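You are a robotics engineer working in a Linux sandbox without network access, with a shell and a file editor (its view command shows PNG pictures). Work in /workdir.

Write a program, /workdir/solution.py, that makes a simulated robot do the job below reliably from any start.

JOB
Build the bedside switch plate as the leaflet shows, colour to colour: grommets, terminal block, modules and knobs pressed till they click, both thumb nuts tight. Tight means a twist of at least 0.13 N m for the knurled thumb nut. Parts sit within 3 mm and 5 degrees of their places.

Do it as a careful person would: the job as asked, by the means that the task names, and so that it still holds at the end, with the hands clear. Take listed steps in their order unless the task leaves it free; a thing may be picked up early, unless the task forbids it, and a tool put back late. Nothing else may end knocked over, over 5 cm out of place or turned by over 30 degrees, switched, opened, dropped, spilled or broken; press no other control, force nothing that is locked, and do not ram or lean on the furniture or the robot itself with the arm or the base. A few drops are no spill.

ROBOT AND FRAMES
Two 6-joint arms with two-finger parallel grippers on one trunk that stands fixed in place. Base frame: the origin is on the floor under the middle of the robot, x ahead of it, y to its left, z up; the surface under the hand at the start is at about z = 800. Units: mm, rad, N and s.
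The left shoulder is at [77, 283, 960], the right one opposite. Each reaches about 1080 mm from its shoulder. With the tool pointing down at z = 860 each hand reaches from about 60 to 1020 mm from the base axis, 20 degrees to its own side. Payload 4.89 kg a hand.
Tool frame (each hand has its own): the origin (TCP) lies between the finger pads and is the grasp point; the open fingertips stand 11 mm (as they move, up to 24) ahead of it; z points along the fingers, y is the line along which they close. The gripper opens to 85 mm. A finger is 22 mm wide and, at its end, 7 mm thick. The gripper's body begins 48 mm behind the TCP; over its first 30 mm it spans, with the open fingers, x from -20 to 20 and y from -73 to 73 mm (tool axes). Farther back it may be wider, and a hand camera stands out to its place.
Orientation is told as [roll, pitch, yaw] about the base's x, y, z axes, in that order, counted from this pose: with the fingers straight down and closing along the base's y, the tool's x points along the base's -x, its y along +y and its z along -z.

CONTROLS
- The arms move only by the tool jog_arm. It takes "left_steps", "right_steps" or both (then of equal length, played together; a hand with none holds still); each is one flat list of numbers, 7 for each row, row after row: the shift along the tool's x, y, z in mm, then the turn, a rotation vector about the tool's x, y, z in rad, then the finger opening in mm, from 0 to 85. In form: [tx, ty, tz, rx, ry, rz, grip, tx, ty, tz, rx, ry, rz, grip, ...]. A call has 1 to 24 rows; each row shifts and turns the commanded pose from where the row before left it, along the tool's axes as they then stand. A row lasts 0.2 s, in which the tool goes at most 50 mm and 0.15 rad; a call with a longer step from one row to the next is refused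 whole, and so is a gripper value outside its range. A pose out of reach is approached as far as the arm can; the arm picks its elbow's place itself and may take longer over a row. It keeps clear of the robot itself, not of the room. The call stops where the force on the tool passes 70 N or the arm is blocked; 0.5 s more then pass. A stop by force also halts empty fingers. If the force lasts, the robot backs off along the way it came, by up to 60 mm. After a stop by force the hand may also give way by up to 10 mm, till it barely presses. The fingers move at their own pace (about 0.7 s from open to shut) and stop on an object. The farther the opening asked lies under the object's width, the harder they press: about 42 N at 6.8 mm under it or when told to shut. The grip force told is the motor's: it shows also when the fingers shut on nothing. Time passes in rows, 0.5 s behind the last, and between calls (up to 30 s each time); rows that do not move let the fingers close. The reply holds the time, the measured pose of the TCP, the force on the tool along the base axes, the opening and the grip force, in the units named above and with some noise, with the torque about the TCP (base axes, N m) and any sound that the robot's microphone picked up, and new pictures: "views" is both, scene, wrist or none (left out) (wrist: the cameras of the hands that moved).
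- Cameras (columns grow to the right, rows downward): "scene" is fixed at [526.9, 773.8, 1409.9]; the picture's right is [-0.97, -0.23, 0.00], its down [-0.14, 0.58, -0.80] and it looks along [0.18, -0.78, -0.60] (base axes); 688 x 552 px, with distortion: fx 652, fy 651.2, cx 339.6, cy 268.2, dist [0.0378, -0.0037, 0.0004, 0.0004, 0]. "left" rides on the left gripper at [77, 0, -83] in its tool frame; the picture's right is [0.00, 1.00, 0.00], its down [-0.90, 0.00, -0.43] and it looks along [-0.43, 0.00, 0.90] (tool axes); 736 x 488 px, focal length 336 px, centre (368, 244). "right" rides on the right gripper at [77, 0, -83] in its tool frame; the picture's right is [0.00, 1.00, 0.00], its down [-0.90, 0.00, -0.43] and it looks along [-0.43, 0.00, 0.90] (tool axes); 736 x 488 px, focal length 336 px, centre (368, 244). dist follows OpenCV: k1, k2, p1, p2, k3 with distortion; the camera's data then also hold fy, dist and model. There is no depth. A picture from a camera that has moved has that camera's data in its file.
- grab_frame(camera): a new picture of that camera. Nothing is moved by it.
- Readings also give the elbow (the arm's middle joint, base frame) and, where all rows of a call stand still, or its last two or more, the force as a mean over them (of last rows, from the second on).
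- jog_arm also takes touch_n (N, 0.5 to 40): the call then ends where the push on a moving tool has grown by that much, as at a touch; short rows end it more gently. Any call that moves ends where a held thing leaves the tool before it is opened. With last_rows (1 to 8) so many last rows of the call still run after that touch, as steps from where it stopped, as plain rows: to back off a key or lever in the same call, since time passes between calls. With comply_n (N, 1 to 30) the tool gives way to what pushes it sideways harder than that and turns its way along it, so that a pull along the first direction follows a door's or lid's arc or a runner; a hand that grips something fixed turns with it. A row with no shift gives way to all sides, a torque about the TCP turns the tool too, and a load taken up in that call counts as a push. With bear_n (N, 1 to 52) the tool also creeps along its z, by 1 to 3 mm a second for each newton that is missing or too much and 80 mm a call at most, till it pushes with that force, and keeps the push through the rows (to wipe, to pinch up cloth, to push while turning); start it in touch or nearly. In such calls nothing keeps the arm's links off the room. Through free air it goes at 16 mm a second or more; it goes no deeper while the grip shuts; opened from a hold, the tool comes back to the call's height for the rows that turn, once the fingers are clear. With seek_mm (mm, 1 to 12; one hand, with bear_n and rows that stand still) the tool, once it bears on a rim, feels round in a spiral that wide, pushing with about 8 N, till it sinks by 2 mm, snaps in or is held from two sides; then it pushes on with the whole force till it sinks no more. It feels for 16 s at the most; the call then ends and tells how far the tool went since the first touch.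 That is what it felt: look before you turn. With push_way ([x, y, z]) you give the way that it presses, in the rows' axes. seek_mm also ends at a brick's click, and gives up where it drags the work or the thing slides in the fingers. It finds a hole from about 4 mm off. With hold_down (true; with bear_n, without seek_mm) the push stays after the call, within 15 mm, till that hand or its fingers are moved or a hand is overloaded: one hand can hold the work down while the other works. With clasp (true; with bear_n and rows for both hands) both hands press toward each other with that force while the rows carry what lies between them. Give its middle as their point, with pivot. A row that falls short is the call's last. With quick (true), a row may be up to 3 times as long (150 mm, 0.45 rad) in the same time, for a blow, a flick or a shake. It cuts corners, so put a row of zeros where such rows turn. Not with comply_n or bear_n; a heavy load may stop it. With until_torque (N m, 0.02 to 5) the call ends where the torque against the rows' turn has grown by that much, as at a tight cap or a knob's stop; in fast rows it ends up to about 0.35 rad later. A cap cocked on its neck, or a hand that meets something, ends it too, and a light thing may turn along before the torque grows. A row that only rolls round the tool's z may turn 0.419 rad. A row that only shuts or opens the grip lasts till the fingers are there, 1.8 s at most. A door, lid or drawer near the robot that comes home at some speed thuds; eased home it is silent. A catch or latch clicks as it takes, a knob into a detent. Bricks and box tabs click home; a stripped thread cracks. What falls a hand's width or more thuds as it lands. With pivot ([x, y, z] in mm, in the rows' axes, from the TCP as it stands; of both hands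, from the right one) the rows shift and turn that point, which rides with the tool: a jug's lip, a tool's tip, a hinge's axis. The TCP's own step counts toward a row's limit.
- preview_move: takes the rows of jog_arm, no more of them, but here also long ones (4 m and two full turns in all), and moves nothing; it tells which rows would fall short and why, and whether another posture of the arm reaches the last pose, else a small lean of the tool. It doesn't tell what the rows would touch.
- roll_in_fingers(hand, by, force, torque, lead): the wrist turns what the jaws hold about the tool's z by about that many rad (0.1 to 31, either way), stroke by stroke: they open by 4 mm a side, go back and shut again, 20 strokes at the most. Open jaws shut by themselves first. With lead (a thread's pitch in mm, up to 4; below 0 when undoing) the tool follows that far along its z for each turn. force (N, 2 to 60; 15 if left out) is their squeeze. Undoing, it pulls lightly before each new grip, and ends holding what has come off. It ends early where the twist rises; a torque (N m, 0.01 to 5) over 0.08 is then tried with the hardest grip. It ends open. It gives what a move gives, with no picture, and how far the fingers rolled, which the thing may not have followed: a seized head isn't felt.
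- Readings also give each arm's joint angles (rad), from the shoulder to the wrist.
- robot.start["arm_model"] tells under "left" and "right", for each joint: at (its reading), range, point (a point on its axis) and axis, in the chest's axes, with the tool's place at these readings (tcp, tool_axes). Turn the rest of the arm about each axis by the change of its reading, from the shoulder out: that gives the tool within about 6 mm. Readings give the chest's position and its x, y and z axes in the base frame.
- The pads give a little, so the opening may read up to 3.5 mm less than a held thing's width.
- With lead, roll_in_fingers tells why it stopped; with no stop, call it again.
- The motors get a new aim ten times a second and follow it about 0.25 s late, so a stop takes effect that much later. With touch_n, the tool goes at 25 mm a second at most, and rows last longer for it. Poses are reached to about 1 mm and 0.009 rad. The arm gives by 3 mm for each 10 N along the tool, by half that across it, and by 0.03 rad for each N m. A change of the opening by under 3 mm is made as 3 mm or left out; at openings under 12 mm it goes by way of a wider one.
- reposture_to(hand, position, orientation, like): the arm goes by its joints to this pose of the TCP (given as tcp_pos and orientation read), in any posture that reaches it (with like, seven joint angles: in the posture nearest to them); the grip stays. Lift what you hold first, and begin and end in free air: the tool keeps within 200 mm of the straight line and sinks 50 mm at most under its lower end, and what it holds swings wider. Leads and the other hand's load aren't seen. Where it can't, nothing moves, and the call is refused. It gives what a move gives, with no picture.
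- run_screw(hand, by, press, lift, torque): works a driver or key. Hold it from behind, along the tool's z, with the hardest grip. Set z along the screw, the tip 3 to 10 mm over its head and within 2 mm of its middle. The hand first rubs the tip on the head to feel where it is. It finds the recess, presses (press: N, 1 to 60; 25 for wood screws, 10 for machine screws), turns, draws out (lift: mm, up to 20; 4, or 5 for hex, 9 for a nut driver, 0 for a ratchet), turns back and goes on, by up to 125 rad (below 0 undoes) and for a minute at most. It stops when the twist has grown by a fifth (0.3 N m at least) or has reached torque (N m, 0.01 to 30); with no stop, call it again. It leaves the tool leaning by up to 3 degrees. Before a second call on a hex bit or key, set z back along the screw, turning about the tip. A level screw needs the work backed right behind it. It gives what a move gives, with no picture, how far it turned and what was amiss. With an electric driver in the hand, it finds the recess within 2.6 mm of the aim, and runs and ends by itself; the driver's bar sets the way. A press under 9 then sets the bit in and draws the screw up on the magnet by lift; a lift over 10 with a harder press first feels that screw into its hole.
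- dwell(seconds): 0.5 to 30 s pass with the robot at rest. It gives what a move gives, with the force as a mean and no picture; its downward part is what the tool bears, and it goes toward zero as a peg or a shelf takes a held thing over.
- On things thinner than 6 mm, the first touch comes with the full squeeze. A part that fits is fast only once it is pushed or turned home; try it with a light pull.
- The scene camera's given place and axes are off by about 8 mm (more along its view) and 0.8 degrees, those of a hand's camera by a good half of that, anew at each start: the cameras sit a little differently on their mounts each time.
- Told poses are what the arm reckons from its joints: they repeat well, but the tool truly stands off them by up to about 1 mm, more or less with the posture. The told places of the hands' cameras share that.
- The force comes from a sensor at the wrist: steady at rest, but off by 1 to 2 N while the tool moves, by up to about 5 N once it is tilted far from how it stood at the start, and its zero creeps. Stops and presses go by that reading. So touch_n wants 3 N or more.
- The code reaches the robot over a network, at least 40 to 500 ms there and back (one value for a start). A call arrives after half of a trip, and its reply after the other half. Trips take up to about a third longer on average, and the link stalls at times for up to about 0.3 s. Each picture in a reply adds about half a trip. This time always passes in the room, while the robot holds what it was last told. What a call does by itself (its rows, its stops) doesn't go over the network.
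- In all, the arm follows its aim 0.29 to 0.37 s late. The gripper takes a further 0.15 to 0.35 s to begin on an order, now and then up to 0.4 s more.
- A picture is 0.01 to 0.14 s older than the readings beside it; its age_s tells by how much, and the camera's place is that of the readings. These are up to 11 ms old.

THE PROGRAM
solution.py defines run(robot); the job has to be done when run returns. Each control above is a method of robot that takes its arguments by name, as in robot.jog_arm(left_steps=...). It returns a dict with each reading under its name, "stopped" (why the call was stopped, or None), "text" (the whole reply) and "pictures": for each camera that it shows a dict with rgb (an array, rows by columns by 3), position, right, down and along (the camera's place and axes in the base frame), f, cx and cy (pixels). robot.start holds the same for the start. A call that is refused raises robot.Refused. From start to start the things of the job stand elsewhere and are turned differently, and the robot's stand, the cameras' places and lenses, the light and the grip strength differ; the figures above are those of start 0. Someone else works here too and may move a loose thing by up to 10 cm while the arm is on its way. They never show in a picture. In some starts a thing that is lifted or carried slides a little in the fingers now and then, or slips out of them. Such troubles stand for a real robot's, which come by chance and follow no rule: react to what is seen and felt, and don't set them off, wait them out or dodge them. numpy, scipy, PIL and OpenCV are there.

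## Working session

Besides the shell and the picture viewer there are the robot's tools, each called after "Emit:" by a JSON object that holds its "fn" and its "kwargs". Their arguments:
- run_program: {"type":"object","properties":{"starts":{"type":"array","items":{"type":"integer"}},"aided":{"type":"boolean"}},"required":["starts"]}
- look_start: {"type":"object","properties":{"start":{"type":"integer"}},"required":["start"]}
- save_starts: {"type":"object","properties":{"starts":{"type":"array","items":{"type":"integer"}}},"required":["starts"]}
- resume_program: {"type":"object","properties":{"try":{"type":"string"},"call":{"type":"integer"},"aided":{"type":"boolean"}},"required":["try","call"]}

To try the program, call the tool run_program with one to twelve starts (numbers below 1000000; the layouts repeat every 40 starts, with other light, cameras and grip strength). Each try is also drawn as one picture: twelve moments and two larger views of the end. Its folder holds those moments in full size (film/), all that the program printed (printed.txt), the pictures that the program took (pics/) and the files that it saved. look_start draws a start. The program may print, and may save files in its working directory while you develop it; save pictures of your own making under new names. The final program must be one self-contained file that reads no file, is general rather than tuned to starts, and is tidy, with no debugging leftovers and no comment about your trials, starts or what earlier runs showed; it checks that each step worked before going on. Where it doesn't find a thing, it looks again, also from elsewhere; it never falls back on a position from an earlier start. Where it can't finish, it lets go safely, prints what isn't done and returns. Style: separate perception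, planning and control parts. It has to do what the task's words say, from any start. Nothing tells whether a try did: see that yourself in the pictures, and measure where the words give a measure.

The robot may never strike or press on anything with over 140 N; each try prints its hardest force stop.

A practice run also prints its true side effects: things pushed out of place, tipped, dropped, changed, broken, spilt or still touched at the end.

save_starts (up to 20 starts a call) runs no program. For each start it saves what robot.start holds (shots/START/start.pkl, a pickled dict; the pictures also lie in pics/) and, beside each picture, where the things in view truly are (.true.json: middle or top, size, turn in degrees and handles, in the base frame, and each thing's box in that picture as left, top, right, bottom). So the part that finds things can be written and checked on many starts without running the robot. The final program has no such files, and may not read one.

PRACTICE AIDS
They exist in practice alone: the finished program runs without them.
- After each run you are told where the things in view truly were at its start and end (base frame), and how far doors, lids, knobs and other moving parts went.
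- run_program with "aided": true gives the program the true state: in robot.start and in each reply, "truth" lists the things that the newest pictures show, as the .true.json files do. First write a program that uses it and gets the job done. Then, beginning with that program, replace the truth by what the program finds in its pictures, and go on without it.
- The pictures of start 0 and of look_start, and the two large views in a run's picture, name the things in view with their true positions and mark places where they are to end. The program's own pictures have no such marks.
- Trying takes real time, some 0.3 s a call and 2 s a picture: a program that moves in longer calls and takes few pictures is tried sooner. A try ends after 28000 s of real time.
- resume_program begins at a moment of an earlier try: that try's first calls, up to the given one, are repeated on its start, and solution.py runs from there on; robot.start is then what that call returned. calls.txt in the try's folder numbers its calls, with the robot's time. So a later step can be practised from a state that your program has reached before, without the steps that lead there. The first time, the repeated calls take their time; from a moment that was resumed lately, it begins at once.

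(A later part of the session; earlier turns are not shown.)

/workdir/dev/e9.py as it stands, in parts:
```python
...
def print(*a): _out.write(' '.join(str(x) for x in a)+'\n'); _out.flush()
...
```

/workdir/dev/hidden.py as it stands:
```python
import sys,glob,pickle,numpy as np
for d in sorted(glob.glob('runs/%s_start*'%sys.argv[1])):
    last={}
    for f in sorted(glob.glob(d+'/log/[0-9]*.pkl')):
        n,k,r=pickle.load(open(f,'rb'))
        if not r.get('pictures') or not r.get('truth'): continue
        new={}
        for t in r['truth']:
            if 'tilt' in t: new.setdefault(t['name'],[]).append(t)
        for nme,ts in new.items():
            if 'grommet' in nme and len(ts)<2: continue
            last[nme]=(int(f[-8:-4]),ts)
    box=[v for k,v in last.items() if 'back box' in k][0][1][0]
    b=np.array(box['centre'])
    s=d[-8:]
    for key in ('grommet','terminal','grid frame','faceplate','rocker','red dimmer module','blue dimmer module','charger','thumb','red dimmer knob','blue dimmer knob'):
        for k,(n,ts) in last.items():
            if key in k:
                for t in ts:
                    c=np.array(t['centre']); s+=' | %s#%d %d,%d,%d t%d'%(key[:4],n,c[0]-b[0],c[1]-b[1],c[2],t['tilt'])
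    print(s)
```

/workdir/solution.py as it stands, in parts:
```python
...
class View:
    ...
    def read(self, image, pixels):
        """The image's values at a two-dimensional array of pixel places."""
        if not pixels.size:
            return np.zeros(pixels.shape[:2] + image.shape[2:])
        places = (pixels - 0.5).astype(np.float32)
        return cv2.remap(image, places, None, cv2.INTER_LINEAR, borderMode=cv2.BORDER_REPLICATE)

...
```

```bash
cd /workdir && ls runs | tail -14 | tr '\n' ' '; for d in runs/047*; do echo $d snaps $(grep -c 'HEARD.*snap' $d/out.txt) pops $(grep -c 'HEARD.*pop' $d/out.txt) thuds $(grep -c 'HEARD.*thud' $d/out.txt) sweeps $(grep -c SWEEP $d/out.txt) BAD $(grep -c 'inspect =>.*BAD' $d/out.txt) tight $(grep -c 'tighten => True' $d/out.txt); done; python3 dev/hidden.py 047; grep -h 'see_seated =>' runs/047*/out.txt | cut -c1-130 | awk '{print $NF, $(NF-2)}' | sort -n | head -5; tail -12 runs/047_start25/out.txt | cut -c1-170
```

```text
043_start20015 044_start15038 045_start21002 045_start22013 045_start23020 045_start24027 045_start25033 045_start26039 047_start15 047_start174 047_start196 047_start23020 047_start25 047_start77 runs/047_start15 snaps 9 pops 0 thuds 0 sweeps 2 BAD 0 tight 2
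runs/047_start174 snaps 9 pops 0 thuds 0 sweeps 2 BAD 0 tight 2
runs/047_start196 snaps 9 pops 0 thuds 0 sweeps 2 BAD 0 tight 2
runs/047_start23020 snaps 9 pops 0 thuds 0 sweeps 2 BAD 0 tight 2
runs/047_start25 snaps 9 pops 0 thuds 0 sweeps 2 BAD 0 tight 2
runs/047_start77 snaps 9 pops 0 thuds 0 sweeps 2 BAD 0 tight 2
_start15 | grom#675 1,40,841 t0 | grom#675 0,-40,841 t0 | term#675 0,0,841 t0 | grid#675 0,0,862 t0 | face#675 0,0,870 t0 | rock#675 1,42,867 t0 | red #675 1,14,873 t0 | blue#675 0,-14,873 t0 | char#675 0,-42,867 t0 | thum#675 1,68,889 t0 | thum#675 0,-68,889 t0 | red #675 1,14,892 t0 | blue#675 0,-14,892 t0
start174 | grom#673 0,-40,841 t0 | grom#673 0,40,841 t0 | term#673 0,0,841 t0 | grid#673 0,0,862 t0 | face#673 1,-1,870 t0 | rock#673 0,42,867 t0 | red #673 0,14,873 t0 | blue#673 0,-14,873 t0 | char#673 0,-42,867 t0 | thum#673 0,68,889 t0 | thum#673 1,-68,889 t0 | red #673 0,14,892 t0 | blue#673 0,-14,892 t0
start196 | grom#632 0,-40,841 t0 | grom#632 0,40,841 t0 | term#632 0,0,841 t0 | grid#632 1,0,862 t0 | face#632 0,-1,870 t0 | rock#632 1,42,867 t0 | red #632 1,14,873 t0 | blue#632 1,-14,873 t0 | char#632 1,-42,867 t0 | thum#632 0,-68,889 t0 | thum#632 0,68,889 t0 | red #632 1,14,892 t0 | blue#632 1,-14,892 t0
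art23020 | grom#612 0,40,841 t0 | grom#612 0,-40,841 t0 | term#612 0,0,841 t0 | grid#612 1,1,862 t0 | face#612 0,0,870 t0 | rock#612 1,43,867 t0 | red #612 1,15,873 t0 | blue#612 1,-13,873 t0 | char#612 0,-41,867 t0 | thum#612 0,-68,889 t0 | thum#612 0,68,889 t0 | red #612 1,15,892 t0 | blue#612 1,-13,892 t0
_start25 | grom#626 0,40,841 t0 | grom#626 0,-40,841 t0 | term#626 0,0,841 t0 | grid#626 -1,0,862 t0 | face#626 0,0,870 t0 | rock#626 -1,42,867 t0 | red #626 -1,14,873 t0 | blue#626 -1,-14,873 t0 | char#626 -1,-42,867 t0 | char#59 270,-629,825 t0 | thum#626 0,68,889 t0 | thum#626 -1,-68,889 t0 | red #626 -1,14,892 t0 | blue#626 -1,-14,892 t0
_start77 | grom#553 0,40,841 t0 | grom#553 0,-40,841 t0 | term#553 0,0,841 t0 | grid#553 0,0,862 t0 | face#553 0,0,870 t0 | rock#553 0,42,867 t0 | red #553 0,14,873 t0 | blue#553 0,-14,873 t0 | char#553 0,-42,867 t0 | thum#553 0,68,889 t0 | thum#553 0,-68,889 t0 | red #553 0,14,892 t0 | blue#553 0,-14,892 t0
0.57 0.79
0.59 0.73
0.62 0.72
0.74 0.68
0.75 0.73
1632.1 #622 fit_part => True 
1632.1 #622 STEP blue knob True
1634.3 #623 . R 2  [799.3, -19.6, 969.0] w 85.2   
1639.1 #625 . R 15  [807.8, -11.2, 969.4] w 85.2   
1639.1 #626 GO_OVER [2 views]
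1639.1 #626     track => (P[799.  -10.7 832.6] r[-0.2 -0.1  0.1], 0.68) (0.3s)
1639.1 #626   seated => in box P[ -1.1 -14.4  51.9] r[  0.4   0.9 124.3] e 0.59 f 0.87 (0.9s)
1639.1 #626     track => (P[799.  -10.7 832.6] r[-0.2 -0.2  0.1], 0.68) (0.3s)
1639.1 #626   seated => in box P[-0.7 13.6 51.5] r[ -0.1  -0.6 -52.9] e 0.63 f 0.92 (0.7s)
1639.1 #626 go_over => True 
1646.1 #627 . R 16  [380.4, -480.5, 1130.0] w 85.2   
1646.1 #627 END
```

View /workdir/runs/047_start25/film.png

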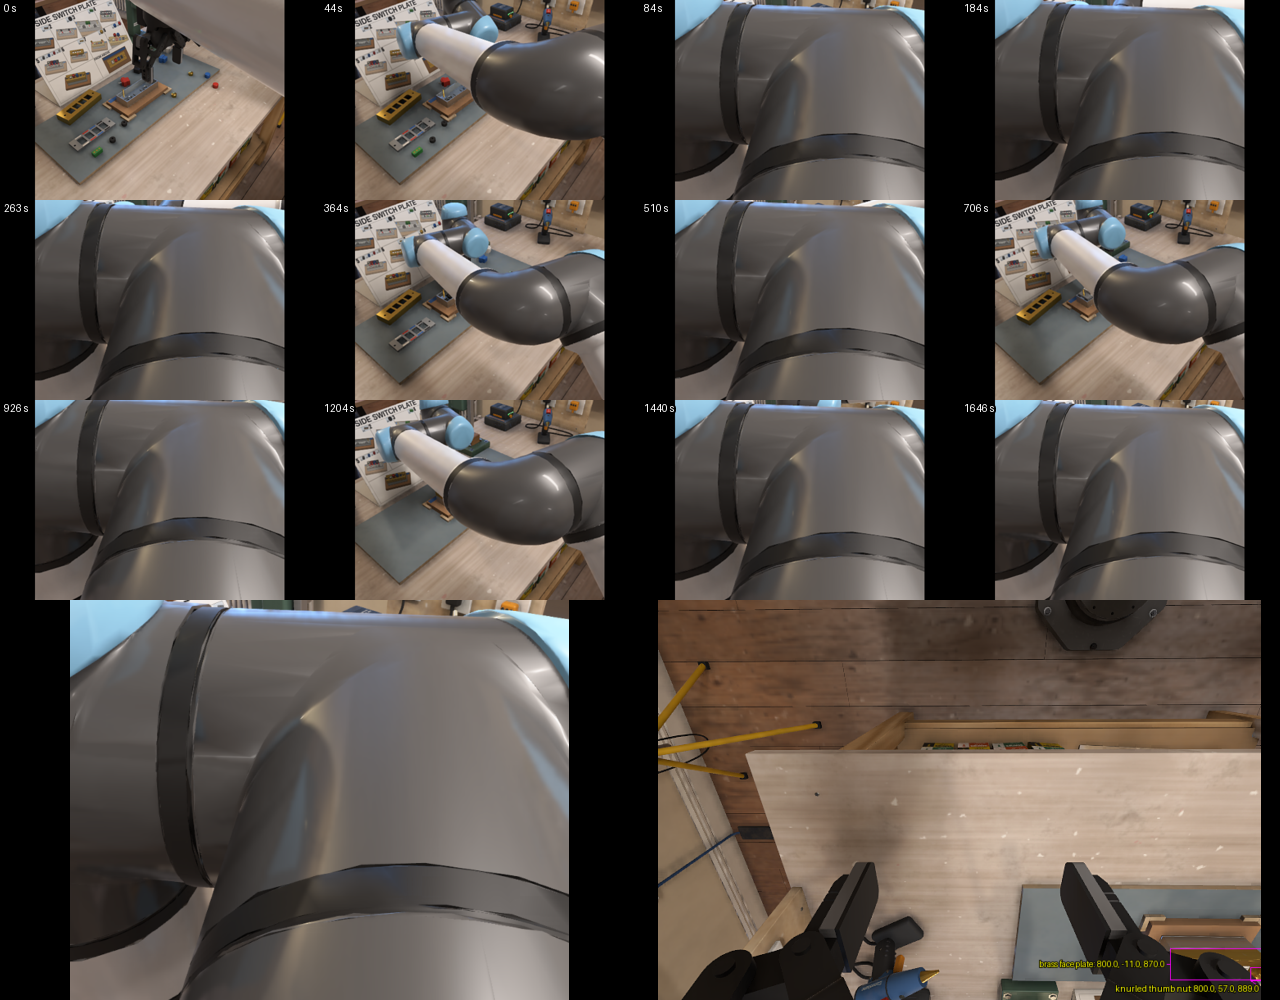

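```bash
cd /workdir && cp -r src dev/src_047 && bash dev/build.sh clean && sed -n 1,40p solution.py && grep -n -i -E 'truth|debug|trial|start [0-9]|open\(|pickle|imwrite|TODO' solution.py; python3 - <<'E'
import ast,re
src=open('/workdir/solution.py').read(); t=ast.parse(src)
names=set()
for n in ast.walk(t):
    if isinstance(n,(ast.FunctionDef,ast.ClassDef)): names.add(n.name)
    elif isinstance(n,ast.Name) and isinstance(n.ctx,ast.Store): names.add(n.id)
    elif isinstance(n,ast.Attribute) and isinstance(n.ctx,ast.Store): names.add(n.attr)
    elif isinstance(n,ast.alias): names.add((n.asname or n.name).split('.')[0])
print('used once:',[n for n in names if len(re.findall(r'\b%s\b'%re.escape(n),src))<2])
for f in ast.walk(t):
    if isinstance(f,ast.FunctionDef):
        st={n.id for n in ast.walk(f) if isinstance(n,ast.Name) and isinstance(n.ctx,ast.Store)}|{a.arg for a in f.args.args}
        ld={n.id for n in ast.walk(f) if isinstance(n,ast.Name) and isinstance(n.ctx,ast.Load)}
        if st-ld-{'_','self'}: print(f.name,st-ld-{'_','self'})
E
cat src/50_control.py
```

```text
2162 solution.py
"""Builds the bedside switch plate with a two-armed robot.

Parts of this file: geometry, the kit, perception, planning, control and the job.
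Units are mm, rad and N; poses are in the robot's base frame unless said otherwise.
"""
import functools
import itertools
import math

import cv2
import numpy as np
from scipy import fft, ndimage
from scipy.spatial.transform import Rotation


# ======================================================================================
# Geometry
# ======================================================================================

def vec(*values):
    return np.array(values, float)


EX, EY, UP = np.eye(3)
SIDES = (1, -1)
TOOL_DOWN = np.diag([-1.0, 1.0, -1.0])


def norm(v):
    return float(np.linalg.norm(v))


def unit(v):
    return v / (np.linalg.norm(v, axis=-1, keepdims=True) + 1e-12)


def turn(rotation_vector):
    return Rotation.from_rotvec(rotation_vector).as_matrix()


644:    share, pose, mount.error = max(found, key=lambda trial: trial[0])
1491:        trials = ((carry, goal) for carry in itertools.islice(carries, 10)
1493:        for carry, goal in itertools.islice(trials, 20):
used once: ['__add__']


# ======================================================================================
# Control
# ======================================================================================

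GIVE = 0.55     # mm by which the commanded pose leads the tool for each newton that it bears


class Trouble(Exception):
    """Something did not go as planned."""


class Arm:
    """Moves one arm and its gripper, and keeps their readings and the commanded pose (the aim)."""

    def __init__(self, robot, name):
        self.robot, self.name = robot, name
        self.mount = Mount()
        self.bias, self.held_width = np.zeros(3), None
        self.clicks, self.pops = 0, 0           # how often a part was heard to snap in, and to come out again
        self.note(robot.start)
        self.bias = robot.start["pictures"][name]["position"] - self.tool.place(CAMERA.p)
        self.note(robot.start)
        self.aim, self.opening = self.tool, min(85.0, self.width)
        self.idle = self.force[2]               # the upward force as last read in free air

    def note(self, reply):
        axes = Rotation.from_euler("xyz", reply[self.name + "_orientation"]).as_matrix() @ TOOL_DOWN
        self.tool = Pose(axes, reply[self.name + "_tcp_pos"] + self.bias)
        self.width, self.force = reply[self.name + "_gripper_width"], vec(*reply[self.name + "_wrist_force"])
        self.squeeze, heard = reply[self.name + "_grasp_force"], str(reply.get("heard"))
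        self.clicks += "snap" in heard or "click" in heard
        self.pops += "pop" in heard
        return reply

    def play(self, rows, **options):
        """Plays rows, each a pose in the frame of the one before. Returns why they were stopped, if so."""
        steps = [float(value) for row in rows for value in (*row.p, *turn_vector(row.R), self.opening)]
        clicks = self.clicks
        stopped = self.note(self.robot.jog_arm(**{self.name + "_steps": steps}, **options))["stopped"]
        end = functools.reduce(Pose.__matmul__, rows, self.aim)
        way = unit(end.p - self.aim.p)
        if stopped:
            end = end.shifted(way * (way @ (self.tool.p - end.p)))
        astray = norm(end.p - self.tool.p) > 2.5 or end.angle_to(self.tool) > 0.02
        self.aim = self.tool if astray else self.tool.toward(end, 1 - 0.3 * norm(way))
        if self.clicks > clicks:
            self.held_width = None              # what has clicked in is not to be carried off again
        if self.held_width and (self.width < self.opening + 1.5 or "left the tool" in str(stopped)):
            self.held_width = None
            raise Trouble("the part slipped from the fingers")
        if self.held_width and abs(self.width - self.held_width) > 4:
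            self.held_width = self.width
            raise Trouble("the part has twisted in the fingers")
        if stopped and not options:
            raise Trouble("the hand met something")
        return stopped

    def follow(self, poses, step=45, **options):
        """Leads the tool through the poses, step mm a row at most. Returns whether it was stopped."""
        poses = list(poses)
        while poses:
            rows, last = [], self.aim
            while poses and len(rows) < 24:
                if len(poses) > 1 and self.rows_between(last, poses[1], step) == 1:
                    if norm(np.cross(poses[0].p - last.p, unit(poses[1].p - last.p))) < 2:
                        poses.pop(0)
                count = self.rows_between(last, poses[0], step)
                pose = last.toward(poses[0], 1 / count) if count > 1 else poses.pop(0)
                rows.append(last.inverse() @ pose)
                last = pose
            if self.play(rows, **options):
                return True
        return False

    @staticmethod
    def rows_between(a, b, step):
        return max(1, math.ceil(max(norm(b.p - a.p) / step, a.angle_to(b) / 0.14)))

    def feel(self, pose, step=2.5, force=4.5):
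        """Goes slowly toward a pose. Returns whether it touched something first."""
        return self.follow([pose], step, touch_n=force)

    def settle(self, pose):
        """Feels its way to a pose near by till the readings agree with it. Returns whether it touched."""
        for _ in range(3):
            if self.feel(pose, 5, 6):
                return True
            if norm((pose.p - self.tool.p) * (1, 1, 0.5)) < 0.65 and pose.angle_to(self.tool) < 0.01:
                break
        return False

    def rise(self, height, step=20):
        self.follow([self.tool.shifted(UP * height)], step)

    def wriggle(self):
        self.play([Pose(turn(UP * angle)) for angle in (0.06, -0.12, 0.12, -0.12, 0.06)])

    def bear(self, force, shift=np.zeros(3), **options):
        """Presses straight down for a moment, or all through a level shift, and eases off again."""
        count, before = max(7, math.ceil(norm(shift) / 5)), self.force[2]
        self.play([Pose(None, shift @ self.tool.R / count)] * count,
                  bear_n=force, push_way=[float(value) for value in -self.tool.R[2]], **options)
        self.aim = self.tool.shifted(-UP * GIVE * max(0, self.force[2] - before))
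        self.rise(0)

    def set_fingers(self, opening):
        self.opening, self.held_width = float(np.clip(opening, 0, 85)), None
        self.play([Pose()])

    def take(self, width):
        """Shuts the fingers on something of this width. Returns whether they hold it."""
        self.set_fingers(width - 8)
        if -4 < self.width - width < 2.5:
            self.held_width = self.width
        return bool(self.held_width)

    def screw(self, angle, torque):
        """Turns a nut between the fingers down its thread. Returns whether it reached the torque."""
        reply = self.note(self.robot.roll_in_fingers(hand=self.name, by=angle, force=15, torque=torque, lead=1.0))
        self.aim, self.opening = self.tool, self.width
        return "torque" in str(reply["stopped"])

    def look(self):
        picture = self.robot.grab_frame(camera=self.name)["pictures"][self.name]
        return View(picture, self.mount, self.width)
```

```bash
cd /workdir && sed -i 's/lambda trial: trial\[0\]/lambda result: result[0]/' src/35_scene.py && sed -i 's/        trials = ((carry, goal)/        pairs = ((carry, goal)/; s/itertools.islice(trials, 20)/itertools.islice(pairs, 20)/' src/40_planning.py && grep -n -A3 'pairs = ((carry' src/40_planning.py && python3 - <<'E'
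L=open('/workdir/src/40_planning.py').read().split('\n')
i=[k for k,l in enumerate(L) if 'pairs = ((carry' in l][0]
L[i+1]=' '*17+L[i+1].lstrip(); print(L[i]); print(L[i+1]); open('/workdir/src/40_planning.py','w').write('\n'.join(L))
E
bash dev/build.sh clean && python3 -c "import ast;ast.parse(open('/workdir/solution.py').read())" && grep -c -i trial solution.py; md5sum solution.py
```

```text
460:        pairs = ((carry, goal) for carry in itertools.islice(carries, 10)
461-                  for goals in self.layings(carry) for goal in itertools.islice(goals, 4))
462-        for carry, goal in itertools.islice(pairs, 20):
463-            if self.supposing(sighting, self.scene.settled(sighting.kind, goal), then):
        pairs = ((carry, goal) for carry in itertools.islice(carries, 10)
                 for goals in self.layings(carry) for goal in itertools.islice(goals, 4))
2162 solution.py
0
9a1f6f8bfae0219b270dc12c06baed16  solution.py
```

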